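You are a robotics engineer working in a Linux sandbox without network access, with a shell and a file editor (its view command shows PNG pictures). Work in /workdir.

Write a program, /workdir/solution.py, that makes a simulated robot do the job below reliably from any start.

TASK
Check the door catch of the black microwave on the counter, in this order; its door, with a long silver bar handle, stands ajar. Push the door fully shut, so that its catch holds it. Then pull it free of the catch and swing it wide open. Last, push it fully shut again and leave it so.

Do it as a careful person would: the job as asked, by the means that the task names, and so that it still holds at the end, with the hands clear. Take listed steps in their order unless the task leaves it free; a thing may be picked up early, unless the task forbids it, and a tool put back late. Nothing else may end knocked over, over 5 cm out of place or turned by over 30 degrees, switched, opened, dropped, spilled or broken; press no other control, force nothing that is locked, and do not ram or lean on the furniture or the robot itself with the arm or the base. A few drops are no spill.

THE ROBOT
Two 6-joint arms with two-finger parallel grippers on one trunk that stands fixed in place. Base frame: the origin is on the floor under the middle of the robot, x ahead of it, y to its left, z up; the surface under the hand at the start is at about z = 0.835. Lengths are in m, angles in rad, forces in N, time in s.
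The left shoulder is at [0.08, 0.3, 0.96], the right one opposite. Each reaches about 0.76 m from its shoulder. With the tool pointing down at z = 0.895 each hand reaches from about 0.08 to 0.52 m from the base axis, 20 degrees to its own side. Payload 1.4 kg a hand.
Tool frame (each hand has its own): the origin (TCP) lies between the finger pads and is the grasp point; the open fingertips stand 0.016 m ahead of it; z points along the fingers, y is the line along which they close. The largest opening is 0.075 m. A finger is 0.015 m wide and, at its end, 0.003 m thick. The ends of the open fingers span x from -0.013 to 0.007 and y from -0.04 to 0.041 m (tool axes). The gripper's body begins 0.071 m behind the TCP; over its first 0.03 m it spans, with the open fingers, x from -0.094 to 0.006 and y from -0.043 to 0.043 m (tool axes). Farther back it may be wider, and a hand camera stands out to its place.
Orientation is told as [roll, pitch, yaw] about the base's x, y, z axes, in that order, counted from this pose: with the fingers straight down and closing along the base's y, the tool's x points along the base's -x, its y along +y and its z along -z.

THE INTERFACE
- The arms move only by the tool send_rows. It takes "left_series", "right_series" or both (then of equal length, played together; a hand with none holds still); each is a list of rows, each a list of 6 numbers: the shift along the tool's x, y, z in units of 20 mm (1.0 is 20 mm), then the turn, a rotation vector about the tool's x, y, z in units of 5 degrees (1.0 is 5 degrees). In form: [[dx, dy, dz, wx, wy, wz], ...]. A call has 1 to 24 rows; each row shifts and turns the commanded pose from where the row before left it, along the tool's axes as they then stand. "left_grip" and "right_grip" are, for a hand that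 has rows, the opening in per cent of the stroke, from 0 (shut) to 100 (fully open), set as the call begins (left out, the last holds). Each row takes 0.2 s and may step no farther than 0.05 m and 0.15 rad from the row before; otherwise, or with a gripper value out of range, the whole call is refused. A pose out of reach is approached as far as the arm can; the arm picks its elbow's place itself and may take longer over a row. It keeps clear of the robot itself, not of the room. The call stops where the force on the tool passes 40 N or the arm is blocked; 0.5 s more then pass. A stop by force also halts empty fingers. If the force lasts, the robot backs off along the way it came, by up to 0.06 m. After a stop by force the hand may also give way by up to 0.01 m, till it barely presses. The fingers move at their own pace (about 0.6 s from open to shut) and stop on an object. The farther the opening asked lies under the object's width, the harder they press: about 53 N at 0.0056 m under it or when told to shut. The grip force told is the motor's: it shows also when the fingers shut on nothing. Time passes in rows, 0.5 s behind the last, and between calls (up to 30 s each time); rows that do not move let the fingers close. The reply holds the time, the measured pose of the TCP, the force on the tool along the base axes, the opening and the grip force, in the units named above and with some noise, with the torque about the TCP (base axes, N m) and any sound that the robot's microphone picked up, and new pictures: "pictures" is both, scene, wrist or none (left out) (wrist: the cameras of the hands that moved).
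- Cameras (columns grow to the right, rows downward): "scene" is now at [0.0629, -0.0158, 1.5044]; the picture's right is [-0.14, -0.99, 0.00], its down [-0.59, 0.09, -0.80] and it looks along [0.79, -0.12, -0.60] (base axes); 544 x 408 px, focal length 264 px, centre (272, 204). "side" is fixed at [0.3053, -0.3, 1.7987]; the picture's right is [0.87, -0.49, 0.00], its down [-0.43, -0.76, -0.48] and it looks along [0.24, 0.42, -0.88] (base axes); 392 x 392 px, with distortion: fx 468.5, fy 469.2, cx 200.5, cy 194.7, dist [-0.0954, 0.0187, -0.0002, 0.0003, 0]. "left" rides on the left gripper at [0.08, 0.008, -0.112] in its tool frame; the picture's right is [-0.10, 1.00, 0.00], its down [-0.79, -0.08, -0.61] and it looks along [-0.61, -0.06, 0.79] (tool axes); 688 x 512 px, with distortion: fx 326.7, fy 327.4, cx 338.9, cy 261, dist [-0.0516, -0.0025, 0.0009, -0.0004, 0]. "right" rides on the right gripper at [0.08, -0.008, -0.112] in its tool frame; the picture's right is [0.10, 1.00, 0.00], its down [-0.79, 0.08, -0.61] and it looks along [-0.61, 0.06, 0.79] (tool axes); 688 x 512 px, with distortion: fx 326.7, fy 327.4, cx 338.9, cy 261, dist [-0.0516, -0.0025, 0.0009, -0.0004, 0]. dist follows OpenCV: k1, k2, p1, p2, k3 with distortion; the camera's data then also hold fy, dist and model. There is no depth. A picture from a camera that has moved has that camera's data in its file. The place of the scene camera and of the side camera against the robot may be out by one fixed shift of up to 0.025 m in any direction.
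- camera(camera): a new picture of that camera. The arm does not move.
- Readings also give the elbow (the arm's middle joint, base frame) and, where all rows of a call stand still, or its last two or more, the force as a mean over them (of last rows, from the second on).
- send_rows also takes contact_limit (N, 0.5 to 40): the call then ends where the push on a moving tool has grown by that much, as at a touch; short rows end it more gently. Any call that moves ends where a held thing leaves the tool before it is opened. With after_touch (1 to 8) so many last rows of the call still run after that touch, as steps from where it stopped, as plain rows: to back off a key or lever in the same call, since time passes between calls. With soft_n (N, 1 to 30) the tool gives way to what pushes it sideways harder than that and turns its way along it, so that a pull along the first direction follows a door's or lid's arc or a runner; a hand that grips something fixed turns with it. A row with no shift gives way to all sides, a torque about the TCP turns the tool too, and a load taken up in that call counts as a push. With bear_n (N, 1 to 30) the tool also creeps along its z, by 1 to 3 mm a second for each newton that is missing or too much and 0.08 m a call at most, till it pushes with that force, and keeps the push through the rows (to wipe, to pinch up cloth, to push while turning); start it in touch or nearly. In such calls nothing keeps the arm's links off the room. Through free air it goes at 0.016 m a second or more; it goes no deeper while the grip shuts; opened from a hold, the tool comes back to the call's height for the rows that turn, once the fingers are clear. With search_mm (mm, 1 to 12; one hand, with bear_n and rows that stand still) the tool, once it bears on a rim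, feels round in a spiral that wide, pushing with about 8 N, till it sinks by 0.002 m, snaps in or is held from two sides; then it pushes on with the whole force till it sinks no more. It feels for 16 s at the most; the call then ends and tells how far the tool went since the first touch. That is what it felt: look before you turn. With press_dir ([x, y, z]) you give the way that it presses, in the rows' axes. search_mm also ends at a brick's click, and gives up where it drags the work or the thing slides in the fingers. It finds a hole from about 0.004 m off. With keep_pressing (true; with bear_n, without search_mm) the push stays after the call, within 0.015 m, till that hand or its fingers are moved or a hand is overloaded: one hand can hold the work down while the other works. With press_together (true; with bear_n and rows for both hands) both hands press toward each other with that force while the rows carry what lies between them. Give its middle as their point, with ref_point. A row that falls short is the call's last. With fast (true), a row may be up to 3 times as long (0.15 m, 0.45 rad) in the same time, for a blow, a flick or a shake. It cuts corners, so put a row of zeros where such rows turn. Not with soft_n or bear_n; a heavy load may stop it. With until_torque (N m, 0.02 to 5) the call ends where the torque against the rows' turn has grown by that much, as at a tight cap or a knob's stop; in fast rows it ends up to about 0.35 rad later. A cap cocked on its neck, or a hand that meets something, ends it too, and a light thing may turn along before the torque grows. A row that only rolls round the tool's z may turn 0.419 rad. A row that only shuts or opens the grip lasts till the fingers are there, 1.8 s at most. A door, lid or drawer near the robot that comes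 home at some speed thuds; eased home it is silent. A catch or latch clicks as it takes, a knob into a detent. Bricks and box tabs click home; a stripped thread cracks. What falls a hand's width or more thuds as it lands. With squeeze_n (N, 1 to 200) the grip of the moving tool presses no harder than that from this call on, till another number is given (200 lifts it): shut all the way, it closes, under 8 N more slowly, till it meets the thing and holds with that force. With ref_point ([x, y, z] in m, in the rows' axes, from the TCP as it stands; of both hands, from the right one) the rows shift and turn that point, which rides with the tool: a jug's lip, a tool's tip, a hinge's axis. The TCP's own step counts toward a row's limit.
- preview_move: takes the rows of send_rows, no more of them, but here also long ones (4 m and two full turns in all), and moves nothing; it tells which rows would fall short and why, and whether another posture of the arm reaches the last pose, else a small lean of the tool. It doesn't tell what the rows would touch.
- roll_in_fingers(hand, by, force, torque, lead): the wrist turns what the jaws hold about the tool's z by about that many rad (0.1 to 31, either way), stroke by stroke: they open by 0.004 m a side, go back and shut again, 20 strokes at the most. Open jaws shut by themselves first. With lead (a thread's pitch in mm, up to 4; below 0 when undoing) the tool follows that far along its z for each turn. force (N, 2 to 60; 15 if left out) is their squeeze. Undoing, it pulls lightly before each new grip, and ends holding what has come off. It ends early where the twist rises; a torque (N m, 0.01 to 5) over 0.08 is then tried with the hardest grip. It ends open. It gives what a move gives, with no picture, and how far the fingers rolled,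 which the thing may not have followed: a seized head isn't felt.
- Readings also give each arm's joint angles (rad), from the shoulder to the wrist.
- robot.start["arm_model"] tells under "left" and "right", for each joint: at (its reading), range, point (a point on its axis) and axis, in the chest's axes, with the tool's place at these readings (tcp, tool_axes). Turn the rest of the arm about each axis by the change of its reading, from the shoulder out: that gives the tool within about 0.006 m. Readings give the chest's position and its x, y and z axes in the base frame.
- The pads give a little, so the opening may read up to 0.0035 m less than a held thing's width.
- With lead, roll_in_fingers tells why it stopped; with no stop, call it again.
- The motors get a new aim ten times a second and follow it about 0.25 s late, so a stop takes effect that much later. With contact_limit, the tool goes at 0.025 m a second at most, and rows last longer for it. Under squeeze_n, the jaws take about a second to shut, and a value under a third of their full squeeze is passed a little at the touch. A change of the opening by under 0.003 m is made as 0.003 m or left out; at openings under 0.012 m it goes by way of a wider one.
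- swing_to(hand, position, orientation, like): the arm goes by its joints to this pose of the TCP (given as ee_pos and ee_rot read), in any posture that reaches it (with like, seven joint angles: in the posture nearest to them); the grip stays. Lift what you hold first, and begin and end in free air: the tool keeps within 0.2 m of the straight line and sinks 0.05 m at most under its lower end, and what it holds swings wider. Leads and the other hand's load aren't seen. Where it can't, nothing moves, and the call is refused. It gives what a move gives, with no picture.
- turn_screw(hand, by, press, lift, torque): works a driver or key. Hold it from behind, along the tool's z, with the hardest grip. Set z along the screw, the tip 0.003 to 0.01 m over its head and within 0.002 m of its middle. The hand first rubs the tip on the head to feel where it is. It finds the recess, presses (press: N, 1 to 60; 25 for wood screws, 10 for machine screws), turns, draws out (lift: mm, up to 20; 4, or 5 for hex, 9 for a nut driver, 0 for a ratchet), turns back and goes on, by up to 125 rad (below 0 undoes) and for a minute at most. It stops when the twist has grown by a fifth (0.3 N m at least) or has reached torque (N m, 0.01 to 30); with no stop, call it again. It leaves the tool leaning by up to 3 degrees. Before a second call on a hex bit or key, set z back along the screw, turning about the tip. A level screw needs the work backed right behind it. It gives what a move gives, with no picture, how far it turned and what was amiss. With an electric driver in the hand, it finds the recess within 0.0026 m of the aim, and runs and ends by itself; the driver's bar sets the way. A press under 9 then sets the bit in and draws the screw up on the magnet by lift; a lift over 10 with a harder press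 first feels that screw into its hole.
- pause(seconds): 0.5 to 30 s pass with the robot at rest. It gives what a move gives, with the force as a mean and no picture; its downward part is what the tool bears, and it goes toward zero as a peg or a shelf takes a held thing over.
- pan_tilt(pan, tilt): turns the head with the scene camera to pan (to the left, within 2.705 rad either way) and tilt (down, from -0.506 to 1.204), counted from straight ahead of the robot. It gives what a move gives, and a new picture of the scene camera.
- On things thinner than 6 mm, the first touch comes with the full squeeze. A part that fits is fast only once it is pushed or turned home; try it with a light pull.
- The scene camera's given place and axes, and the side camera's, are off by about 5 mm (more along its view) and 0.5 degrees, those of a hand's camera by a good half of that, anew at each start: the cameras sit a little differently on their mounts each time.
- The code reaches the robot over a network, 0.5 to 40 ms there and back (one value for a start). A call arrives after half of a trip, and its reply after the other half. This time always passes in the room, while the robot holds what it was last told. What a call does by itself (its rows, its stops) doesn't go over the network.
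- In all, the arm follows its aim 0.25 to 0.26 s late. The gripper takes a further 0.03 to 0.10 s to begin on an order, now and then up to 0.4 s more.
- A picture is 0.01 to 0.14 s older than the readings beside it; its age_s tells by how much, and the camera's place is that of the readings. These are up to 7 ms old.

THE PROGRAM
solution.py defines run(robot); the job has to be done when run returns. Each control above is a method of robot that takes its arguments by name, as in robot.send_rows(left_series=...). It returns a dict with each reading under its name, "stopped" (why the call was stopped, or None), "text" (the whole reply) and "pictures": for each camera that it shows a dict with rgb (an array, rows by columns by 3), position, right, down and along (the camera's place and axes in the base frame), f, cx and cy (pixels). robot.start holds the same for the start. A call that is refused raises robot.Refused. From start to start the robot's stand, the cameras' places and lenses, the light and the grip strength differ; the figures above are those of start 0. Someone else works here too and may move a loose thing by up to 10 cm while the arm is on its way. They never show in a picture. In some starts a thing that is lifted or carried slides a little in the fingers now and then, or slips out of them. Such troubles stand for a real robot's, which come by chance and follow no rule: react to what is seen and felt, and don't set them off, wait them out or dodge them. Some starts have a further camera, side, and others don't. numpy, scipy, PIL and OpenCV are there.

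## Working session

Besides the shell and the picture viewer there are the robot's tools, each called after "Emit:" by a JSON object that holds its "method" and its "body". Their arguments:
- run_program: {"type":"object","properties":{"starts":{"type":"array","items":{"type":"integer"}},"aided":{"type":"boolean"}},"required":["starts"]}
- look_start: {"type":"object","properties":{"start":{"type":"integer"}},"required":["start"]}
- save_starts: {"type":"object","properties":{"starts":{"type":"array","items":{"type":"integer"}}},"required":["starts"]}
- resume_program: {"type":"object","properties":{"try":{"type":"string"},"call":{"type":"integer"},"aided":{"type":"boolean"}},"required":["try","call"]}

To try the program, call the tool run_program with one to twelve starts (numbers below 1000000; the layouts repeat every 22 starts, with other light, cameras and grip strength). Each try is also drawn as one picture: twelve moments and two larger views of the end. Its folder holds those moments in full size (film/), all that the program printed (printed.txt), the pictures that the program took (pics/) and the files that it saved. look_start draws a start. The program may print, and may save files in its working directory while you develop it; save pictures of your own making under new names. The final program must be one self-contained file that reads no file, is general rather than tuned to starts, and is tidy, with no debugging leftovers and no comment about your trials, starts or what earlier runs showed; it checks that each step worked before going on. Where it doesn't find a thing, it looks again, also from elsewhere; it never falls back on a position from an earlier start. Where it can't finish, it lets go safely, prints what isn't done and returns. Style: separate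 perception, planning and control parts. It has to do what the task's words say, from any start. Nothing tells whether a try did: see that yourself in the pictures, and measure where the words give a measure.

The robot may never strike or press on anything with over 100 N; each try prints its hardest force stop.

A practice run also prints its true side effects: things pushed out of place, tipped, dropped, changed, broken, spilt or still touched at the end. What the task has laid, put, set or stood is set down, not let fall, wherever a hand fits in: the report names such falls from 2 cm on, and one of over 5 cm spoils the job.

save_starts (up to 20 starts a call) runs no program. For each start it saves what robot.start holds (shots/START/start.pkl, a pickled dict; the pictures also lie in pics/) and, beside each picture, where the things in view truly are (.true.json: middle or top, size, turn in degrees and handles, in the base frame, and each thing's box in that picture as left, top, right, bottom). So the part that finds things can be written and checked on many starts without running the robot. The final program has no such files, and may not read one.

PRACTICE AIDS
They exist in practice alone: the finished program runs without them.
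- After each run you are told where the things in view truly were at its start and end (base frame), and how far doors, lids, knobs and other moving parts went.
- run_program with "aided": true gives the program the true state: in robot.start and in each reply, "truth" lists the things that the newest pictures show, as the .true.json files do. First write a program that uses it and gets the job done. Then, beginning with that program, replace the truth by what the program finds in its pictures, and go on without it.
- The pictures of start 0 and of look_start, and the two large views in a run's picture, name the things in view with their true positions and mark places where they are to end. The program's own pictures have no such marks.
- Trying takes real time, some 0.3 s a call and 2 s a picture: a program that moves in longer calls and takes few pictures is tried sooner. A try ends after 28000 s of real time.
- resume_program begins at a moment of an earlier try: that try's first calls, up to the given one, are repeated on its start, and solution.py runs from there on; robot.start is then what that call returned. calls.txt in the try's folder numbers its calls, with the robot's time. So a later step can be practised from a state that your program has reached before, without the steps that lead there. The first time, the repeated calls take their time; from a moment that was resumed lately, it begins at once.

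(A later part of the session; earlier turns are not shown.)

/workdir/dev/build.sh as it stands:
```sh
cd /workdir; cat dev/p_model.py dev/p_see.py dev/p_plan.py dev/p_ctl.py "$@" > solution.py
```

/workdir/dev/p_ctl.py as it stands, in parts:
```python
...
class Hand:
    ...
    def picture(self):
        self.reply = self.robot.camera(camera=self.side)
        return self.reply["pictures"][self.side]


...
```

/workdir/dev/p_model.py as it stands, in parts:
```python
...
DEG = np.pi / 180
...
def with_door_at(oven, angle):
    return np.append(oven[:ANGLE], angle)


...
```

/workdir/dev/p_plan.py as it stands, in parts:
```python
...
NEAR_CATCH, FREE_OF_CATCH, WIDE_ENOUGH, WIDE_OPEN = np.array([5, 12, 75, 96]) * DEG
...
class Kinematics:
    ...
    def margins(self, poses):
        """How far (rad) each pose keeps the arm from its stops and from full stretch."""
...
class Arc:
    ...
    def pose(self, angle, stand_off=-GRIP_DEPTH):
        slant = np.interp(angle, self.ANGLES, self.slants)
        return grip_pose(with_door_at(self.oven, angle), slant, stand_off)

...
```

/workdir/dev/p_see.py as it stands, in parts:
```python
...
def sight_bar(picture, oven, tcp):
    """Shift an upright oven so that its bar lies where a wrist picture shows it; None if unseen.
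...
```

```bash
cd /workdir && cat dev/p_plan.py dev/p_ctl.py
```

```text
# ==================================================================================================
# Planning
# ==================================================================================================
GRIP_POINT = BAR_MIDDLE + [0, 0, 0.014]  # above the middle, to keep the wrist camera off the counter
GRIP_DEPTH = 0.005  # how far behind the TCP the bar is held
STAND_OFF = 0.12
NEAR_CATCH, FREE_OF_CATCH, WIDE_ENOUGH, WIDE_OPEN = np.array([5, 12, 75, 96]) * DEG
LEAST_MARGIN, EASY_MARGIN = 0.08, 0.28


class Kinematics:
    """The joint model of one arm, in the base frame."""

    def __init__(self, start, side):
        model, chest = start["arm_model"][side], np.array(start["chest axes"])
        ranges = np.array(model["range"])
        joints = ranges[:, 1] > ranges[:, 0]
        self.low, self.high = ranges[joints].T
        self.rest = np.array(model["at"])[joints]
        self.points = np.array(model["point"])[joints] @ chest + start["chest position"]
        self.axes = np.array(model["axis"])[joints] @ chest
        self.tcp = np.array(model["tcp"]) @ chest + start["chest position"]
        self.tool = Rotation.from_matrix((np.array(model["tool_axes"]) @ chest).T)

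    def _forward(self, postures):
        """The TCP, the tool's turn, and each joint's point and axis, for many postures."""
        turn, shift = Rotation.identity(len(postures)), np.zeros((len(postures), 3))
        points, axes = [], []
        for point, axis, change in zip(self.points, self.axes, (postures - self.rest).T):
            points.append(turn.apply(point) + shift)
            axes.append(turn.apply(axis))
            turn = turn * Rotation.from_rotvec(np.outer(change, axis))
            shift = points[-1] - turn.apply(point)
        return turn.apply(self.tcp) + shift, turn * self.tool, np.stack(points, 1), np.stack(axes, 1)

    def margins(self, poses):
        """How far (rad) each pose keeps the arm from its stops and from full stretch."""
        places = np.array([place for place, _ in poses])
        turns = Rotation.from_matrix([axes for _, axes in poses])
        postures, lever = np.tile(self.rest, (len(poses), 1)), 0.2
        for _ in range(60):
            tcp, tool, points, axes = self._forward(postures)
            errors = np.hstack([places - tcp, lever * (turns * tool.inv()).as_rotvec()])
            slopes = np.concatenate([np.cross(axes, tcp[:, None] - points), lever * axes], axis=2)
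            normal = slopes @ slopes.transpose(0, 2, 1) + 1e-3 * np.eye(len(self.rest))
            steps = np.linalg.solve(normal, slopes @ errors[..., None])[..., 0]
            steps *= 0.2 / np.maximum(np.abs(steps).max(axis=1, keepdims=True), 0.2)
            postures = np.clip(postures + steps, self.low, self.high)
        upper, fore = points[:, 2] - points[:, 1], points[:, 3] - points[:, 2]
        bend = np.arctan2(np.linalg.norm(np.cross(upper, fore), axis=1), (upper * fore).sum(axis=1))
        to_stops = np.minimum(postures - self.low, self.high - postures).min(axis=1)
        return np.where(np.linalg.norm(errors, axis=1) < 1e-3, np.minimum(to_stops, bend - 0.5), -1)


def grip_pose(oven, slant, stand_off=-GRIP_DEPTH):
    """The level tool pose at the bar; slant turns the hand from the door's front to its free edge."""
    heading = oven[YAW] - oven[ANGLE] + np.pi / 2 + slant
    cos, sin = np.cos(heading), np.sin(heading)
    axes = np.array([[0, -sin, cos], [0, cos, sin], [-1, 0, 0]])
    return oven[PLACE] + oven_axes(oven, True) @ GRIP_POINT - stand_off * axes[:, 2], axes


class Arc:
    """How one hand holds the bar at each angle of the door; the round bar turns in its fingers."""

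    ANGLES = np.arange(-4, 97, 4) * DEG
    SLANTS = np.arange(0, 91, 3) * DEG

    def __init__(self, kinematics, oven):
        self.oven = oven
        poses = [grip_pose(with_door_at(oven, angle), slant, stand_off)
                 for angle in self.ANGLES for slant in self.SLANTS
                 for stand_off in (-GRIP_DEPTH, STAND_OFF)]
        margins = kinematics.margins(poses).reshape(len(self.ANGLES), -1, 2).min(axis=2)
        over_the_dials = self.SLANTS > 37 * DEG + np.maximum(self.ANGLES[:, None], 0)
        margins = np.where(over_the_dials, -1, np.minimum(margins, EASY_MARGIN))
        liked = 30 * DEG + np.clip(self.ANGLES[:, None], 0, 18 * DEG)
        best = (margins - 0.3 * np.abs(self.SLANTS - liked)).argmax(axis=1)
        self.slants, self.margins = self.SLANTS[best], margins[np.arange(len(best)), best]

    def margin(self, first, last):
        """The arm's least margin while it holds the bar between two angles of the door."""
        return np.interp(np.linspace(first, last, 50), self.ANGLES, self.margins).min()

    def pose(self, angle, stand_off=-GRIP_DEPTH):
        slant = np.interp(angle, self.ANGLES, self.slants)
        return grip_pose(with_door_at(self.oven, angle), slant, stand_off)

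    def path(self, first, last):
        count = int(abs(last - first) / (2 * DEG)) + 1
        return [self.pose(angle) for angle in np.linspace(first, last, count + 1)[1:]]

    def angle_at(self, pose):
        """The angle at which the door stands when a hand in this pose holds its bar."""
        bar = pose[0] + GRIP_DEPTH * pose[1][:, 2]
        x, y, _ = (bar - self.oven[PLACE]) @ oven_axes(self.oven, False)
        return wrapped(np.arctan2(GRIP_POINT[1], GRIP_POINT[0]) - np.arctan2(y, x))


Relay = namedtuple("Relay", "catch_side swing_side handover wide")


def plan_relay(arcs):
    """Which hand works the catch, which swings the door how wide, and where they change over."""
    for wide in np.arange(WIDE_OPEN, WIDE_ENOUGH + 4 * DEG, -2 * DEG):
        options = []
        for catch, swing, handover in product(arcs, arcs, np.arange(16, 61, 2) * DEG):
            margin = min(arcs[catch].margin(-4 * DEG, handover),
                         arcs[swing].margin(handover - 5 * DEG, wide))
            if margin > LEAST_MARGIN:
                ease = margin + 0.05 * (catch == swing) - 0.1 * abs(handover - 26 * DEG)
                options.append((ease, Relay(catch, swing, handover, wide)))
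        if options:
            return max(options)[1]
    raise StepFailed("the door's swing is out of the arms' reach")


def route_round_door(oven, first, last):
    """Poses from one pose to another, on a straight line bent round the circle that the door sweeps."""
    hinge = oven[:2]
    keep_out = min(0.42, *(np.linalg.norm(place[:2] - hinge) for place, _ in (first, last)))
    route = poses_between(first, last, 0.025)
    for place, _ in route:
        away = place[:2] - hinge
        place[:2] = hinge + away * max(1, keep_out / np.linalg.norm(away))
    return route


def poses_between(first, last, step):
    """Evenly spaced poses after the first and up to the last, each within one row of the next."""
    shift, turn = last[0] - first[0], Rotation.from_matrix(first[1].T @ last[1]).as_rotvec()
    count = int(max(np.linalg.norm(shift) / step, np.linalg.norm(turn) / 0.12)) + 1
    return [(first[0] + share * shift, first[1] @ Rotation.from_rotvec(share * turn).as_matrix())
            for share in np.arange(1, count + 1) / count]


# ==================================================================================================
# Control
# ==================================================================================================
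FINGERS_WIDE, FINGERS_ROUND_BAR, FINGERS_LOOSE, FINGERS_SHUT = 100, 56, 42, 0
LOOKS_AT_BAR = [(STAND_OFF, 0), (0.08, 0), (0.10, 0.015), (0.08, 0.01), (0.13, 0.025), (0.09, 0)]
SEATING_FORCE, MOST_FORCE = 13.0, 35.0
ATTEMPTS = 4


class Hand:
    """One arm: its rows, its last readings and the pose that it was last told to take."""

    POINTING_DOWN = np.diag([-1.0, 1.0, -1.0])

    def __init__(self, robot, side):
        self.robot, self.side, self.reply = robot, side, robot.start
        self.aim = self.pose
        place, axes = self.pose
        self.home = (np.array([*place[:2], COUNTER_Z + GRIP_POINT[2]]), axes)
        self.heard_click = False

    @property
    def pose(self):
        turn = Rotation.from_euler("xyz", self.reply[f"{self.side}_ee_rot"]).as_matrix()
        return np.array(self.reply[f"{self.side}_ee_pos"]), turn @ self.POINTING_DOWN

    @property
    def force(self):
        return np.linalg.norm(self.reply[f"{self.side}_ft_force"][:2])

    @property
    def holds_bar(self):
        return BAR_RADIUS < self.reply[f"{self.side}_grip_width"] < 3 * BAR_RADIUS

    def follow(self, poses, step=0.03, still=2, grip=None, **options):
        """Go on from the last aim through these poses and rest; gives why it stopped, or None."""
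        rows = []
        for pose in poses:
            for place, axes in poses_between(self.aim, pose, step):
                shift = (place - self.aim[0]) @ self.aim[1]
                turn = Rotation.from_matrix(self.aim[1].T @ axes).as_rotvec()
                rows.append(np.concatenate([shift / 0.02, turn / (5 * DEG)]).tolist())
                self.aim = (place, axes)
        rows += [[0.0] * 6] * still
        if grip is not None:
            options[f"{self.side}_grip"] = grip
        for first in range(0, len(rows), 24):
            options[f"{self.side}_series"] = rows[first:first + 24]
            self.reply = self.robot.send_rows(**options)
            self.heard_click |= "click" in str(self.reply.get("heard"))
            if self.reply["stopped"]:
                self.aim = self.pose
                return self.reply["stopped"]
        return None

    def travel(self, poses, **options):
        """Move through free air, from the measured pose: the robot may have changed its own aim."""
        self.aim = self.pose
        stopped = self.follow(poses, **options)
        if np.linalg.norm(self.pose[0] - poses[-1][0]) > 0.02:
            raise StepFailed(f"the {self.side} hand fell short ({stopped or 'no stop was told'})")

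    def set_fingers(self, opening):
        self.follow([], still=3, grip=opening)

    def picture(self):
        self.reply = self.robot.camera(camera=self.side)
        return self.reply["pictures"][self.side]


class Head:
    """The scene camera, and the oven as it appears from there."""

    SEARCH = [(0, 0.7), (-0.5, 0.7), (0.5, 0.7), (0, 0.45), (-1.0, 0.7), (1.0, 0.7)]
    GLANCES = [(0, 0), (0, 0), (-0.1, 0.05), (0.1, -0.05)]

    def __init__(self, robot):
        self.robot = robot
        pictures = chain([robot.start["pictures"]["scene"]], map(self._look, self.SEARCH))
        for picture in pictures:
            self.oven = find_oven(picture)
            if self.oven is None:
                continue
            middle = (self.oven[PLACE] + bar_middle(self.oven)) / 2
            x, y, z = middle + [0, 0, TOP / 4] - picture["position"]
            self.gaze = np.array([np.arctan2(y, x), np.arctan2(-z, np.hypot(x, y))])
            centred = find_oven(self._look(self.gaze))
            if centred is not None and bars_apart(centred, self.oven) < 0.025:
                self.oven = centred
                return
        raise StepFailed("the microwave was not found")

    def _look(self, gaze):
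        return self.robot.pan_tilt(pan=float(gaze[0]), tilt=float(gaze[1]))["pictures"]["scene"]

    def door_angle(self, expected):
        """The door's angle by sight, or None if no glance shows the door."""
        for glance in self.GLANCES:
            angle = read_door_angle(self._look(self.gaze + glance), self.oven, expected)
            if angle is not None:
                return angle
        return None


class Door:
    """Works the door by its bar, with one hand at a time."""

    def __init__(self, robot):
        self.head = Head(robot)
        self.hands = {side: Hand(robot, side) for side in ("left", "right")}
        self.arcs = {side: Arc(Kinematics(robot.start, side), upright(self.head.oven))
                     for side in self.hands}
        self.relay = plan_relay(self.arcs)
        self.angle = self.head.oven[ANGLE]
        self.hand = self.arc = None
        self.at_bar = False

    def push_shut(self):
        """Push the door home, let go, and see that it stays flush with the oven's front."""
        if self.arcs[self.relay.catch_side].margin(0, self.angle) < LEAST_MARGIN:
            self._take_bar(self.relay.swing_side)
            self._carry(self.relay.handover - 4 * DEG)
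        self._take_bar(self.relay.catch_side)
        hand = self.hand
        hand.heard_click = False
        self._carry(min(self.angle, NEAR_CATCH))
        self._press_home()
        self.withdraw()
        if not self.look():
            if not hand.heard_click:
                raise StepFailed("the catch was not heard and the door was not seen")
        elif self.angle > (2.0 if hand.heard_click else 1.4) * DEG:
            raise StepFailed("the catch does not hold the door")

    def pull_wide_open(self):
        """Pull the door out of its catch, swing it wide, and see that it stands there."""
        swing_margin = self.arcs[self.relay.swing_side].margin(self.angle, self.relay.wide)
        if self.angle < FREE_OF_CATCH or swing_margin < LEAST_MARGIN:
            self._take_bar(self.relay.catch_side)
            self._carry(max(self.angle, FREE_OF_CATCH), step=0.004)
            self._carry(self.relay.handover)
        self._take_bar(self.relay.swing_side)
        self._carry(self.relay.wide)
        seen = self.head.door_angle(self.angle)
        if (self.angle if seen is None else seen) < WIDE_ENOUGH:
            raise StepFailed("the door is not wide open")

    def look(self):
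        """Take the door's angle from sight; tells whether the door was seen."""
        angle = self.head.door_angle(self.angle)
        if angle is not None:
            self.angle = angle
        return angle is not None

    def withdraw(self):
        """Take the load off the bar, let go of it, back away and bring the hand home."""
        hand = self.hand
        if hand is None:
            return
        if self.at_bar:
            hand.follow([hand.pose], step=0.006)
            if hand.holds_bar:
                hand.set_fingers(FINGERS_LOOSE)
            place, axes = hand.pose
            hand.travel([(place - STAND_OFF * axes[:, 2], axes)], step=0.012, grip=FINGERS_LOOSE)
            self.at_bar = False
        hand.travel(route_round_door(self.arc.oven, hand.pose, hand.home))
        self.hand = self.arc = None

    def _take_bar(self, side):
        """Get the bar into this hand, after the other one has left it."""
        hand, arc = self.hands[side], self.arcs[side]
        if self.hand is hand and hand.holds_bar:
            return
        if self.hand is not None:
            self.withdraw()
            self.look()
        self.hand, self.arc = hand, arc
        route = route_round_door(arc.oven, hand.home, arc.pose(self.angle, STAND_OFF))
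        hand.travel([hand.home] + route, grip=FINGERS_WIDE)
        self._line_up()
        hand.travel([arc.pose(self.angle, 0.05)], step=0.012, grip=FINGERS_ROUND_BAR)
        self.at_bar = True
        hand.travel([arc.pose(self.angle, 0.03), arc.pose(self.angle)], step=0.005, contact_limit=20)
        hand.set_fingers(FINGERS_SHUT)
        if not hand.holds_bar:
            raise StepFailed(f"the {side} hand missed the bar")

    def _line_up(self):
        """Look at the bar from one place after another till two sightings agree."""
        hand, arc, sightings = self.hand, self.arc, []
        for stand_off, rise in LOOKS_AT_BAR:
            place, axes = arc.pose(self.angle, stand_off)
            hand.follow([(place + [0, 0, rise], axes)], step=0.012)
            picture = hand.picture()
            oven = sight_bar(picture, with_door_at(arc.oven, self.angle), hand.pose[0])
            if oven is None:
                continue
            arc.oven = oven
            if any(bars_apart(oven, earlier) < 0.007 for earlier in sightings):
                return
            sightings.append(oven)
        raise StepFailed(f"the {hand.side} hand's camera did not show the bar clearly")

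    def _carry(self, goal, step=0.012):
        """Move the held bar along the door's arc, and check that the door came along."""
        hand, arc = self.hand, self.arc
        stopped = hand.follow(arc.path(arc.angle_at(hand.aim), goal), step=step)
        self.angle = arc.angle_at(hand.pose)
        if not hand.holds_bar:
            raise StepFailed(f"the bar slipped out of the {hand.side} hand")
        if abs(self.angle - goal) > 8 * DEG:
            raise StepFailed(f"the door did not come along ({stopped or 'no stop was told'})")

    def _press_home(self):
        """Press a degree at a time till the catch has clicked and the door bears on its seat."""
        hand, arc = self.hand, self.arc
        for angle in np.arange(arc.angle_at(hand.aim) - DEG, -12 * DEG, -DEG):
            stopped = hand.follow([arc.pose(angle)])
            enough = SEATING_FORCE if hand.heard_click else MOST_FORCE
            if stopped or hand.force > enough or not hand.holds_bar:
                break
        self.angle = max(arc.angle_at(hand.pose), 0.0)


def attempt(robot, door, step):
    """Do a step; after a failure, stand back, see where the door is and try again."""
    for left in reversed(range(ATTEMPTS)):
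        try:
            return step(door)
        except (StepFailed, robot.Refused) as trouble:
            if not left:
                raise
            print(f"Trying again: {trouble}.")
            door.withdraw()
            door.look()


def run(robot):
    steps = [("push the door shut", Door.push_shut),
             ("pull it wide open", Door.pull_wide_open),
             ("push it shut again", Door.push_shut)]
    door = None
    try:
        door = Door(robot)
        while steps:
            attempt(robot, door, steps[0][1])
            print(f"Done: {steps.pop(0)[0]} (door at {door.angle / DEG:.1f} degrees).")
    except (StepFailed, robot.Refused) as trouble:
        print(f"Not done: {'; '.join(name for name, _ in steps)}. Reason: {trouble}.")
        try:
            if door is not None:
                door.withdraw()
        except (StepFailed, robot.Refused) as further:
            print(f"The hand is not back home: {further}.")
```

```bash
cd /workdir && cat dev/p_dbg.py dev/util.py; cat dev/t6.py
```

```text
# ---- practice logging (not part of the final program)
import pickle
np.set_printoptions(precision=1,suppress=True,linewidth=200)
_LOG=[];_T=open('trace.txt','w')
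def _p(*a): print(*a,file=_T,flush=True)
def _truth(r):
    d=[t for t in r.get('truth') or [] if t['name']=='microwave door']; return d[0] if d else None
_follow=Hand.follow
def _f(self,poses,*a,**k):
    import sys
    fr=sys._getframe(1); name=fr.f_code.co_name
    if name in('travel','set_fingers'): name=fr.f_back.f_code.co_name+'/'+name
    out=_follow(self,poses,*a,**k); r=self.reply; d=_truth(r); p,R=self.pose
    _p(r['time'],name,self.side,'err',(p-self.aim[0])*1000,'F',r[self.side+'_ft_force'],'w',r[self.side+'_grip_width'],r.get('heard',''),out or '',*(('door',d['now'],'bar yz',((np.array(d['handles'][0])-p)@R*1000)[1:]) if d else ()))
    return out
Hand.follow=_f
_bf=View.best_fit
def _b(self,*a,**k):
    f=_bf(self,*a,**k); _p('   fit',f.oven*np.array([1000]*3+[1/DEG]*4),'share %.2f door %.2f body %.2f bar %.2f'%(f.share(),f.share(EDGE_ON_DOOR),f.share(~EDGE_ON_DOOR),f.share(EDGE_ON_BAR))); return f
View.best_fit=_b
def _wrap(name):
    g=globals()[name]
    def w(*a):
        o=g(*a); _LOG.append((name,a,o)); _p('   '+name,None if o is None else bar_middle(o)*1000 if np.ndim(o) else round(o/DEG,2)); return o
    globals()[name]=w
for _n in('find_oven','read_door_angle','sight_bar'): _wrap(_n)
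_run=run
def run(robot):
    try: _run(robot)
    finally: pickle.dump(_LOG,open('log.pkl','wb'))
import pickle,json,time,sys,glob
exec(open('dev/p_model.py').read()+open('dev/p_see.py').read())
np.set_printoptions(precision=1,suppress=True,linewidth=200)
def draw(pic,oven,short=9,tol=1.,crop=None,scale=1):
    v=View(pic,short,tol); g=v._straightened_grey(pic)
    im=cv2.cvtColor(cv2.resize(g,None,fx=scale,fy=scale,interpolation=cv2.INTER_CUBIC),cv2.COLOR_GRAY2BGR)
    S=lambda p:tuple(np.rint((np.array(p)+.5)*scale-.5).astype(int).tolist())
    for a,b in v.lines: cv2.line(im,S(a),S(b),(255,160,0),1)
    P,px,n=v._project(oven[None],12); l,s,vis=v._match(oven,P[0],px[0],n[0],tol)
    for p,w in zip(px[0][vis],s[vis]): cv2.circle(im,S(p),2,(0,int(255*w),int(255*(1-w))),-1)
    if crop:
        c=np.array(S(px[0][vis].mean(0))); im=cv2.getRectSubPix(im,(crop,crop),(float(c[0])+.5,float(c[1])+.5))
    return im
def true_oven(d): return np.array([*d['pivot'][:2],.835,-135*DEG,0,0,d['now']*DEG])
U=np.array([1000]*3+[1/DEG]*4)
import sys,pickle,time; sys.path.insert(0,'.')
exec(''.join(open(f'dev/p_{n}.py').read() for n in('model','see','plan','ctl')))
np.set_printoptions(precision=2,suppress=True,linewidth=220)
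s=pickle.load(open('shots/0/start.pkl','rb'))
for piv in [(0.843,0.017),(0.843,-0.054),(0.808,-0.018),(.87,.04),(.78,0),(.87,-.08),(.82,.045)]:
    o=np.array([*piv,.835,-135*DEG,0,0,25*DEG]); t=time.time()
    arcs={h:Arc(Kinematics(s,h),o) for h in('left','right')}; r=plan_relay(arcs); print(piv,r[:2],r.handover/DEG,r.wide/DEG,time.time()-t)
    for h,a in arcs.items(): print('  ',h,' '.join('%d/%d'%(round(x/DEG),m*100) if m>0 else '-' for x,m in zip(a.slants,a.margins)))
```

Emit:
{"method": "run_program", "body": {"starts": [0,1,2], "aided": true}}

```text
start 0: the program crashed; ended at 22 s after 4 calls; force stops 0; side effects: none; picture: runs/005_start0/film.png
truly, at the start (base frame, m): microwave door middle [0.686, -0.055, 0.991], turned to 25.0 degrees (shut 0.0, open 100.0); microwave timer dial middle [0.549, -0.257, 0.943], turned to -0.0 degrees (shut 0.0, open 300.0); microwave power dial middle [0.549, -0.257, 1.051], turned to 180.0 degrees (shut 0.0, open 180.0); sandwich press middle [0.294, -0.69, 0.866], turned -135.0 degrees; top tool drawer middle [0.527, -0.456, 0.592], slid to 0.0 (shut 0.0, open 0.39)
truly, at the end (base frame, m): microwave door middle [0.686, -0.055, 0.991], turned to 25.0 degrees (shut 0.0, open 100.0); microwave timer dial middle [0.549, -0.257, 0.943], turned to -0.0 degrees (shut 0.0, open 300.0); microwave power dial middle [0.549, -0.257, 1.051], turned to 180.0 degrees (shut 0.0, open 180.0); sandwich press plate middle [0.276, -0.672, 0.921], turned to -0.0 degrees (shut 0.0, open 100.0); sandwich press middle [0.294, -0.69, 0.866], turned -135.0 degrees; top tool drawer middle [0.527, -0.456, 0.592], slid to 0.0 (shut 0.0, open 0.39)
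truly, parts that move: microwave door turns from 0 (shut) to 100 (open) degrees: 25 at the start, 25 to 25 on the way, 25 at the end; microwave timer dial turns from 0 (shut) to 300 (open) degrees: -0 at the start, -0 to -0 on the way, -0 at the end; microwave power dial turns from 0 (shut) to 180 (open) degrees: 180 at the start, 180 to 180 on the way, 180 at the end; top tool drawer slides from 0 (shut) to 390 (open) mm: 0 at the start, 0 to 0 on the way, 0 at the end; sandwich press plate turns from 0 (shut) to 100 (open) degrees: -0 at the start, -0 to -0 on the way, -0 at the end
Traceback (most recent call last):
  File "solution.py", line 729, in run
    try: _run(robot)
         ~~~~^^^^^^^
  File "solution.py", line 690, in run
    attempt(robot, door, steps[0][1])
    ~~~~~~~^^^^^^^^^^^^^^^^^^^^^^^^^^
  File "solution.py", line 673, in attempt
    return step(door)
  File "solution.py", line 566, in push_shut
    self._take_bar(self.relay.catch_side)
    ~~~~~~~~~~~~~~^^^^^^^^^^^^^^^^^^^^^^^
  File "solution.py", line 624, in _take_bar
    self._line_up()
    ~~~~~~~~~~~~~^^
  File "solution.py", line 639, in _line_up
    oven = sight_bar(picture, with_door_at(arc.oven, self.angle), hand.pose[0])
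                                                                  ^^^^^^^^^
  File "solution.py", line 467, in pose
    turn = Rotation.from_euler("xyz", self.reply[f"{self.side}_ee_rot"]).as_matrix()
                                      ~~~~~~~~~~^^^^^^^^^^^^^^^^^^^^^^^
KeyError: 'left_ee_rot'

start 1: the program crashed; ended at 22 s after 4 calls; force stops 0; side effects: none; picture: runs/005_start1/film.png
truly, at the start (base frame, m): microwave door middle [0.686, -0.126, 0.991], turned to 25.0 degrees (shut 0.0, open 100.0); microwave timer dial middle [0.549, -0.328, 0.943], turned to -0.0 degrees (shut 0.0, open 300.0); microwave power dial middle [0.549, -0.328, 1.051], turned to 180.0 degrees (shut 0.0, open 180.0); top tool drawer middle [0.527, -0.527, 0.592], slid to 0.0 (shut 0.0, open 0.39); sandwich press plate middle [0.276, -0.743, 0.921], turned to -0.0 degrees (shut 0.0, open 100.0)
truly, at the end (base frame, m): microwave door middle [0.686, -0.126, 0.991], turned to 25.0 degrees (shut 0.0, open 100.0); microwave power dial middle [0.549, -0.328, 1.051], turned to 180.0 degrees (shut 0.0, open 180.0); microwave timer dial middle [0.549, -0.328, 0.943], turned to -0.0 degrees (shut 0.0, open 300.0)
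truly, parts that move: microwave door turns from 0 (shut) to 100 (open) degrees: 25 at the start, 25 to 25 on the way, 25 at the end; microwave timer dial turns from 0 (shut) to 300 (open) degrees: -0 at the start, -0 to -0 on the way, -0 at the end; microwave power dial turns from 0 (shut) to 180 (open) degrees: 180 at the start, 180 to 180 on the way, 180 at the end; top tool drawer slides from 0 (shut) to 390 (open) mm: 0 at the start, 0 to 0 on the way, 0 at the end; sandwich press plate turns from 0 (shut) to 100 (open) degrees: -0 at the start, -0 to -0 on the way, -0 at the end
Traceback (most recent call last):
  File "solution.py", line 729, in run
    try: _run(robot)
         ~~~~^^^^^^^
  File "solution.py", line 690, in run
    attempt(robot, door, steps[0][1])
    ~~~~~~~^^^^^^^^^^^^^^^^^^^^^^^^^^
  File "solution.py", line 673, in attempt
    return step(door)
  File "solution.py", line 566, in push_shut
    self._take_bar(self.relay.catch_side)
    ~~~~~~~~~~~~~~^^^^^^^^^^^^^^^^^^^^^^^
  File "solution.py", line 624, in _take_bar
    self._line_up()
    ~~~~~~~~~~~~~^^
  File "solution.py", line 639, in _line_up
    oven = sight_bar(picture, with_door_at(arc.oven, self.angle), hand.pose[0])
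                                                                  ^^^^^^^^^
  File "solution.py", line 467, in pose
    turn = Rotation.from_euler("xyz", self.reply[f"{self.side}_ee_rot"]).as_matrix()
                                      ~~~~~~~~~~^^^^^^^^^^^^^^^^^^^^^^^
KeyError: 'right_ee_rot'

start 2: the program crashed; ended at 22 s after 4 calls; force stops 0; side effects: none; picture: runs/005_start2/film.png
truly, at the start (base frame, m): microwave door middle [0.651, -0.09, 0.991], turned to 25.0 degrees (shut 0.0, open 100.0); microwave timer dial middle [0.514, -0.293, 0.943], turned to -0.0 degrees (shut 0.0, open 300.0); microwave power dial middle [0.514, -0.293, 1.051], turned to 180.0 degrees (shut 0.0, open 180.0); top tool drawer middle [0.491, -0.491, 0.592], slid to 0.0 (shut 0.0, open 0.39); sandwich press plate middle [0.241, -0.708, 0.921], turned to -0.0 degrees (shut 0.0, open 100.0); sandwich press middle [0.259, -0.725, 0.866], turned -135.0 degrees
truly, at the end (base frame, m): microwave door middle [0.651, -0.09, 0.991], turned to 25.0 degrees (shut 0.0, open 100.0); microwave power dial middle [0.514, -0.293, 1.051], turned to 180.0 degrees (shut 0.0, open 180.0); microwave timer dial middle [0.514, -0.293, 0.943], turned to -0.0 degrees (shut 0.0, open 300.0); toaster oven timer dial middle [0.644, -0.378, 1.208], turned to -0.0 degrees (shut 0.0, open 270.0)
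truly, parts that move: microwave door turns from 0 (shut) to 100 (open) degrees: 25 at the start, 25 to 25 on the way, 25 at the end; microwave timer dial turns from 0 (shut) to 300 (open) degrees: -0 at the start, -0 to -0 on the way, -0 at the end; microwave power dial turns from 0 (shut) to 180 (open) degrees: 180 at the start, 180 to 180 on the way, 180 at the end; top tool drawer slides from 0 (shut) to 390 (open) mm: 0 at the start, 0 to 0 on the way, 0 at the end; sandwich press plate turns from 0 (shut) to 100 (open) degrees: -0 at the start, -0 to -0 on the way, -0 at the end; toaster oven timer dial turns from 0 (shut) to 270 (open) degrees: -0 at the start, -0 to -0 on the way, -0 at the end
Traceback (most recent call last):
  File "solution.py", line 729, in run
    try: _run(robot)
         ~~~~^^^^^^^
  File "solution.py", line 690, in run
    attempt(robot, door, steps[0][1])
    ~~~~~~~^^^^^^^^^^^^^^^^^^^^^^^^^^
  File "solution.py", line 673, in attempt
    return step(door)
  File "solution.py", line 566, in push_shut
    self._take_bar(self.relay.catch_side)
    ~~~~~~~~~~~~~~^^^^^^^^^^^^^^^^^^^^^^^
  File "solution.py", line 624, in _take_bar
    self._line_up()
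    ~~~~~~~~~~~~~^^
  File "solution.py", line 639, in _line_up
    oven = sight_bar(picture, with_door_at(arc.oven, self.angle), hand.pose[0])
                                                                  ^^^^^^^^^
  File "solution.py", line 467, in pose
    turn = Rotation.from_euler("xyz", self.reply[f"{self.side}_ee_rot"]).as_matrix()
                                      ~~~~~~~~~~^^^^^^^^^^^^^^^^^^^^^^^
KeyError: 'right_ee_rot'
```

```bash
cd /workdir && for s in 0 1 2; do cat runs/005_start$s/trace.txt; echo; done; python dev/t6.py
```

```text
   fit [ 837.5   29.9  838.7 -134.4    0.    -0.1   24.9] share 0.64 door 0.58 body 0.75 bar 0.31
   find_oven [527.1 -46.5 993.9]
   fit [ 833.6   31.4  840.6 -134.6    0.1    0.1   24.9] share 0.67 door 0.57 body 0.86 bar 0.41
   find_oven [523.7 -44.2 997.1]
20.7 _take_bar/travel left err [ 1.8 -0.7  3.8] F [0.4, 1.5, 2.5] w 0.075   door 25.0 bar yz [ -7.8 130.4]
21.9 _line_up left err [ 1.8 -0.7  3.8] F [0.3, 1.0, 1.9] w 0.075   door 25.0 bar yz [ -7.8 130.4]

   fit [ 833.2  -64.7  829.6 -134.8   -0.3    0.1   25.5] share 0.62 door 0.52 body 0.79 bar 0.47
   find_oven [ 522.2 -135.2  986.3]
   fit [ 834.1  -64.5  829.7 -134.3   -0.2   -0.1   25.5] share 0.65 door 0.52 body 0.86 bar 0.35
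   find_oven [ 523.2 -137.6  985.5]
20.9 _take_bar/travel right err [ 0.9 -0.   2.3] F [0.6, -0.3, 2.8] w 0.075   door 25.0 bar yz [ 13.8 123.5]
22.0 _line_up right err [1.  0.1 2.7] F [0.3, -0.8, 2.4] w 0.075   door 25.0 bar yz [ 13.5 123.4]

   fit [ 820.1  -29.   833.6 -135.2   -0.2   -0.    25.2] share 0.67 door 0.56 body 0.85 bar 0.28
   find_oven [508.7 -99.2 989.8]
   fit [ 820.4  -28.1  834.  -135.2   -0.1   -0.    24.9] share 0.58 door 0.43 body 0.85 bar 0.00
   find_oven [509.2 -99.5 990. ]
20.8 _take_bar/travel right err [1.9 1.1 4.4] F [0.2, -1.0, 2.1] w 0.0751   door 25.0 bar yz [  3.4 104.3]
21.9 _line_up right err [1.9 1.1 4.4] F [0.5, -0.2, 2.1] w 0.0751   door 25.0 bar yz [  3.2 104.3]

(0.843, 0.017) ('right', 'left') 26.0 96.0 1.6329283714294434
   left 6/9 18/28 33/28 39/28 42/28 45/28 48/28 48/28 48/28 48/28 48/28 48/28 48/28 48/28 48/28 48/28 48/28 54/28 60/28 66/28 72/28 75/27 81/28 87/28 90/28 90/19
   right 30/28 30/28 33/28 39/28 42/28 45/28 48/26 54/26 60/26 66/27 72/28 75/24 81/26 84/22 87/19 90/17 90/7 - - - - - - - - -
(0.843, -0.054) ('right', 'left') 26.0 96.0 1.6250786781311035
   left - - 9/3 18/26 39/28 45/28 48/28 48/28 48/28 48/28 48/28 48/28 48/28 48/28 48/28 48/28 48/28 48/28 51/28 57/28 63/28 69/28 75/28 78/28 84/28 87/27
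   right 30/28 30/28 33/28 39/28 42/28 45/28 48/28 51/28 57/28 63/28 69/28 75/28 78/27 84/28 87/26 90/23 90/14 90/7 - - - - - - - -
(0.808, -0.018) ('right', 'left') 26.0 96.0 1.5961997509002686
   left 0/11 15/28 33/28 39/28 42/28 45/28 48/28 48/28 48/28 48/28 48/28 48/28 48/28 48/28 48/28 48/28 48/28 51/28 57/28 63/28 69/28 75/28 78/27 84/28 90/28 90/23
   right 30/28 30/28 33/28 39/28 42/28 45/28 51/28 57/28 63/28 69/28 72/24 75/19 81/21 84/18 87/15 90/13 90/5 - - - - - - - - -
(0.87, 0.04) ('right', 'left') 26.0 96.0 1.6032874584197998
   left 6/3 15/27 33/28 39/28 42/28 45/28 48/28 48/28 48/28 48/28 48/28 48/28 48/28 48/28 48/28 48/28 48/27 54/26 60/27 66/27 72/28 78/28 81/26 87/28 90/26 90/17
   right 30/28 30/28 33/28 39/28 42/28 45/28 48/28 54/28 60/28 66/28 72/28 75/27 81/28 84/25 87/22 90/3 - - - - - - - - - -
(0.78, 0) ('left', 'left') 26.0 96.0 1.5507545471191406
   left 18/28 30/28 33/28 39/28 42/28 45/28 48/28 48/28 48/28 48/28 48/28 48/24 39/28 45/26 48/28 48/28 48/28 54/28 60/28 66/28 72/28 78/28 84/28 87/28 90/25 90/16
   right 30/28 30/28 33/28 39/28 42/28 48/27 57/28 60/25 63/19 69/19 72/14 75/10 81/13 84/10 87/8 90/6 - - - - - - - - - -
(0.87, -0.08) ('right', 'left') 26.0 96.0 1.570312738418579
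   left - - - - 18/11 33/26 48/28 48/28 48/28 48/28 48/28 48/28 48/28 48/28 48/28 48/28 48/28 48/28 48/28 54/28 60/28 66/28 69/27 75/28 81/28 84/27
   right 30/28 30/28 33/28 39/28 42/28 45/28 48/28 48/28 51/28 57/28 63/28 69/28 75/28 81/28 84/28 90/28 90/22 90/14 90/0 - - - - - - -
(0.82, 0.045) ('left', 'left') 26.0 96.0 1.5556836128234863
   left 24/28 30/28 33/28 39/28 42/28 45/28 48/28 48/28 48/28 48/28 48/28 48/28 48/28 48/28 48/28 48/28 51/28 57/27 63/27 69/27 75/28 81/28 84/26 90/28 90/20 90/12
   right 30/28 30/28 33/28 39/28 42/28 48/28 54/28 60/28 63/24 69/25 72/20 75/16 81/18 84/15 87/13 90/11 - - - - - - - - - -
```

```bash
cd /workdir && python - <<'E'
import re
p='dev/p_ctl.py'; s=open(p).read()
s=s.replace('''        self.reply = self.robot.camera(camera=self.side)
        return self.reply["pictures"][self.side]
''','''        return self.robot.camera(camera=self.side)["pictures"][self.side]
''')
s=s.replace('''            picture = hand.picture()
            oven = sight_bar(picture, with_door_at(arc.oven, self.angle), hand.pose[0])
''','''            oven = sight_bar(hand.picture(), with_door_at(arc.oven, self.angle), hand.pose[0])
''')
open(p,'w').write(s)
p='dev/p_plan.py'; s=open(p).read()
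s=s.replace('''        best = (margins - 0.3 * np.abs(self.SLANTS - liked)).argmax(axis=1)
        self.slants, self.margins = self.SLANTS[best], margins[np.arange(len(best)), best]
''','''        ease = margins - 0.3 * np.abs(self.SLANTS - liked)
        best = ease.argmax(axis=1)
        self.slants, self.margins = self.SLANTS[best], margins[np.arange(len(best)), best]
        self.ease_at_catch = ease[0].max()
''')
s=s.replace('''    for wide in np.arange(WIDE_OPEN, WIDE_ENOUGH + 4 * DEG, -2 * DEG):
        options = []
        for catch, swing, handover in product(arcs, arcs, np.arange(16, 61, 2) * DEG):
''','''    catch = max(arcs, key=lambda side: arcs[side].ease_at_catch)
    for wide in np.arange(WIDE_OPEN, WIDE_ENOUGH + 4 * DEG, -2 * DEG):
        options = []
        for swing, handover in product(arcs, np.arange(16, 61, 2) * DEG):
''')
open(p,'w').write(s)
E
python dev/t6.py | grep '^(' ; sh dev/build.sh dev/p_dbg.py
```

```text
(0.843, 0.017) ('right', 'left') 26.0 96.0 1.558126449584961
(0.843, -0.054) ('right', 'left') 26.0 96.0 1.5599181652069092
(0.808, -0.018) ('right', 'left') 26.0 96.0 1.5859816074371338
(0.87, 0.04) ('right', 'left') 26.0 96.0 1.6063413619995117
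(0.78, 0) ('right', 'left') 26.0 96.0 1.622816562652588
(0.87, -0.08) ('right', 'left') 26.0 96.0 1.650430679321289
(0.82, 0.045) ('right', 'left') 26.0 96.0 1.6607246398925781
```

Emit:
{"method": "run_program", "body": {"starts": [0,1,2], "aided": true}}

```text
start 0: the program ran to its end; ended at 178 s after 74 calls; force stops 0; side effects: none; picture: runs/006_start0/film.png
truly, at the start (base frame, m): microwave door middle [0.686, -0.055, 0.991], turned to 25.0 degrees (shut 0.0, open 100.0); microwave timer dial middle [0.549, -0.257, 0.943], turned to -0.0 degrees (shut 0.0, open 300.0); microwave power dial middle [0.549, -0.257, 1.051], turned to 180.0 degrees (shut 0.0, open 180.0); sandwich press middle [0.294, -0.69, 0.866], turned -135.0 degrees; top tool drawer middle [0.527, -0.456, 0.592], slid to 0.0 (shut 0.0, open 0.39)
truly, at the end (base frame, m): microwave door middle [0.731, -0.114, 0.991], turned to -0.0 degrees (shut 0.0, open 100.0); microwave power dial middle [0.549, -0.257, 1.051], turned to 180.0 degrees (shut 0.0, open 180.0); microwave timer dial middle [0.549, -0.257, 0.943], turned to -0.0 degrees (shut 0.0, open 300.0); sandwich press plate middle [0.276, -0.672, 0.921], turned to -0.0 degrees (shut 0.0, open 100.0); sandwich press middle [0.294, -0.69, 0.866], turned -135.0 degrees; toaster oven timer dial middle [0.68, -0.342, 1.208], turned to -0.0 degrees (shut 0.0, open 270.0)
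truly, parts that move: microwave door turns from 0 (shut) to 100 (open) degrees: 25 at the start, 0 to 93.1 on the way, -0 at the end; microwave timer dial turns from 0 (shut) to 300 (open) degrees: -0 at the start, -0 to -0 on the way, -0 at the end; microwave power dial turns from 0 (shut) to 180 (open) degrees: 180 at the start, 180 to 180 on the way, 180 at the end; top tool drawer slides from 0 (shut) to 390 (open) mm: 0 at the start, 0 to 0 on the way, 0 at the end; sandwich press plate turns from 0 (shut) to 100 (open) degrees: -0 at the start, -0 to -0 on the way, -0 at the end; toaster oven timer dial turns from 0 (shut) to 270 (open) degrees: -0 at the start, -0 to -0 on the way, -0 at the end; microwave turntable turns from 0 (shut) to 90 (open) degrees: 0 at the start, 0 to 0 on the way, 0 at the end; toaster oven door turns from 0 (shut) to 88 (open) degrees: -0 at the start, -0 to -0 on the way, -0 at the end
Done: push the door shut (door at 0.7 degrees).
Done: pull it wide open (door at 93.6 degrees).
Done: push it shut again (door at 0.7 degrees).

start 1: the program ran to its end; ended at 181 s after 75 calls; force stops 0; side effects: none; picture: runs/006_start1/film.png
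truly, at the start (base frame, m): microwave door middle [0.686, -0.126, 0.991], turned to 25.0 degrees (shut 0.0, open 100.0); microwave timer dial middle [0.549, -0.328, 0.943], turned to -0.0 degrees (shut 0.0, open 300.0); microwave power dial middle [0.549, -0.328, 1.051], turned to 180.0 degrees (shut 0.0, open 180.0); top tool drawer middle [0.527, -0.527, 0.592], slid to 0.0 (shut 0.0, open 0.39); sandwich press plate middle [0.276, -0.743, 0.921], turned to -0.0 degrees (shut 0.0, open 100.0)
truly, at the end (base frame, m): microwave door middle [0.731, -0.185, 0.991], turned to -0.0 degrees (shut 0.0, open 100.0); microwave power dial middle [0.549, -0.328, 1.051], turned to 180.0 degrees (shut 0.0, open 180.0); microwave timer dial middle [0.549, -0.328, 0.943], turned to -0.0 degrees (shut 0.0, open 300.0); toaster oven timer dial middle [0.68, -0.413, 1.208], turned to -0.0 degrees (shut 0.0, open 270.0)
truly, parts that move: microwave door turns from 0 (shut) to 100 (open) degrees: 25 at the start, -0 to 95.3 on the way, -0 at the end; microwave timer dial turns from 0 (shut) to 300 (open) degrees: -0 at the start, -0 to -0 on the way, -0 at the end; microwave power dial turns from 0 (shut) to 180 (open) degrees: 180 at the start, 180 to 180 on the way, 180 at the end; top tool drawer slides from 0 (shut) to 390 (open) mm: 0 at the start, 0 to 0 on the way, 0 at the end; sandwich press plate turns from 0 (shut) to 100 (open) degrees: -0 at the start, -0 to -0 on the way, -0 at the end; toaster oven timer dial turns from 0 (shut) to 270 (open) degrees: -0 at the start, -0 to -0 on the way, -0 at the end; microwave turntable turns from 0 (shut) to 90 (open) degrees: 0 at the start, 0 to 0 on the way, 0 at the end; toaster oven door turns from 0 (shut)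 to 88 (open) degrees: -0 at the start, -0 to -0 on the way, -0 at the end
Done: push the door shut (door at 0.7 degrees).
Done: pull it wide open (door at 94.5 degrees).
Done: push it shut again (door at 0.8 degrees).

start 2: the program ran to its end; ended at 178 s after 74 calls; force stops 0; side effects: none; picture: runs/006_start2/film.png
truly, at the start (base frame, m): microwave door middle [0.651, -0.09, 0.991], turned to 25.0 degrees (shut 0.0, open 100.0); microwave timer dial middle [0.514, -0.293, 0.943], turned to -0.0 degrees (shut 0.0, open 300.0); microwave power dial middle [0.514, -0.293, 1.051], turned to 180.0 degrees (shut 0.0, open 180.0); top tool drawer middle [0.491, -0.491, 0.592], slid to 0.0 (shut 0.0, open 0.39); sandwich press plate middle [0.241, -0.708, 0.921], turned to -0.0 degrees (shut 0.0, open 100.0); sandwich press middle [0.259, -0.725, 0.866], turned -135.0 degrees
truly, at the end (base frame, m): microwave door middle [0.696, -0.15, 0.991], turned to -0.0 degrees (shut 0.0, open 100.0); microwave power dial middle [0.514, -0.293, 1.051], turned to 180.0 degrees (shut 0.0, open 180.0); microwave timer dial middle [0.514, -0.293, 0.943], turned to -0.0 degrees (shut 0.0, open 300.0); toaster oven timer dial middle [0.644, -0.378, 1.208], turned to -0.0 degrees (shut 0.0, open 270.0); sandwich press plate middle [0.241, -0.708, 0.921], turned to -0.0 degrees (shut 0.0, open 100.0); toaster oven temperature dial middle [0.644, -0.378, 1.284], turned to 0.0 degrees (shut 0.0, open 270.0); sandwich press middle [0.259, -0.725, 0.866], turned -135.0 degrees
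truly, parts that move: microwave door turns from 0 (shut) to 100 (open) degrees: 25 at the start, -0 to 94.4 on the way, -0 at the end; microwave timer dial turns from 0 (shut) to 300 (open) degrees: -0 at the start, -0 to -0 on the way, -0 at the end; microwave power dial turns from 0 (shut) to 180 (open) degrees: 180 at the start, 180 to 180 on the way, 180 at the end; top tool drawer slides from 0 (shut) to 390 (open) mm: 0 at the start, 0 to 0 on the way, 0 at the end; sandwich press plate turns from 0 (shut) to 100 (open) degrees: -0 at the start, -0 to -0 on the way, -0 at the end; toaster oven timer dial turns from 0 (shut) to 270 (open) degrees: -0 at the start, -0 to -0 on the way, -0 at the end; microwave turntable turns from 0 (shut) to 90 (open) degrees: 0 at the start, 0 to 0 on the way, 0 at the end; toaster oven door turns from 0 (shut) to 88 (open) degrees: -0 at the start, -0 to -0 on the way, -0 at the end
Done: push the door shut (door at 0.7 degrees).
Done: pull it wide open (door at 93.9 degrees).
Done: push it shut again (door at 0.7 degrees).
```

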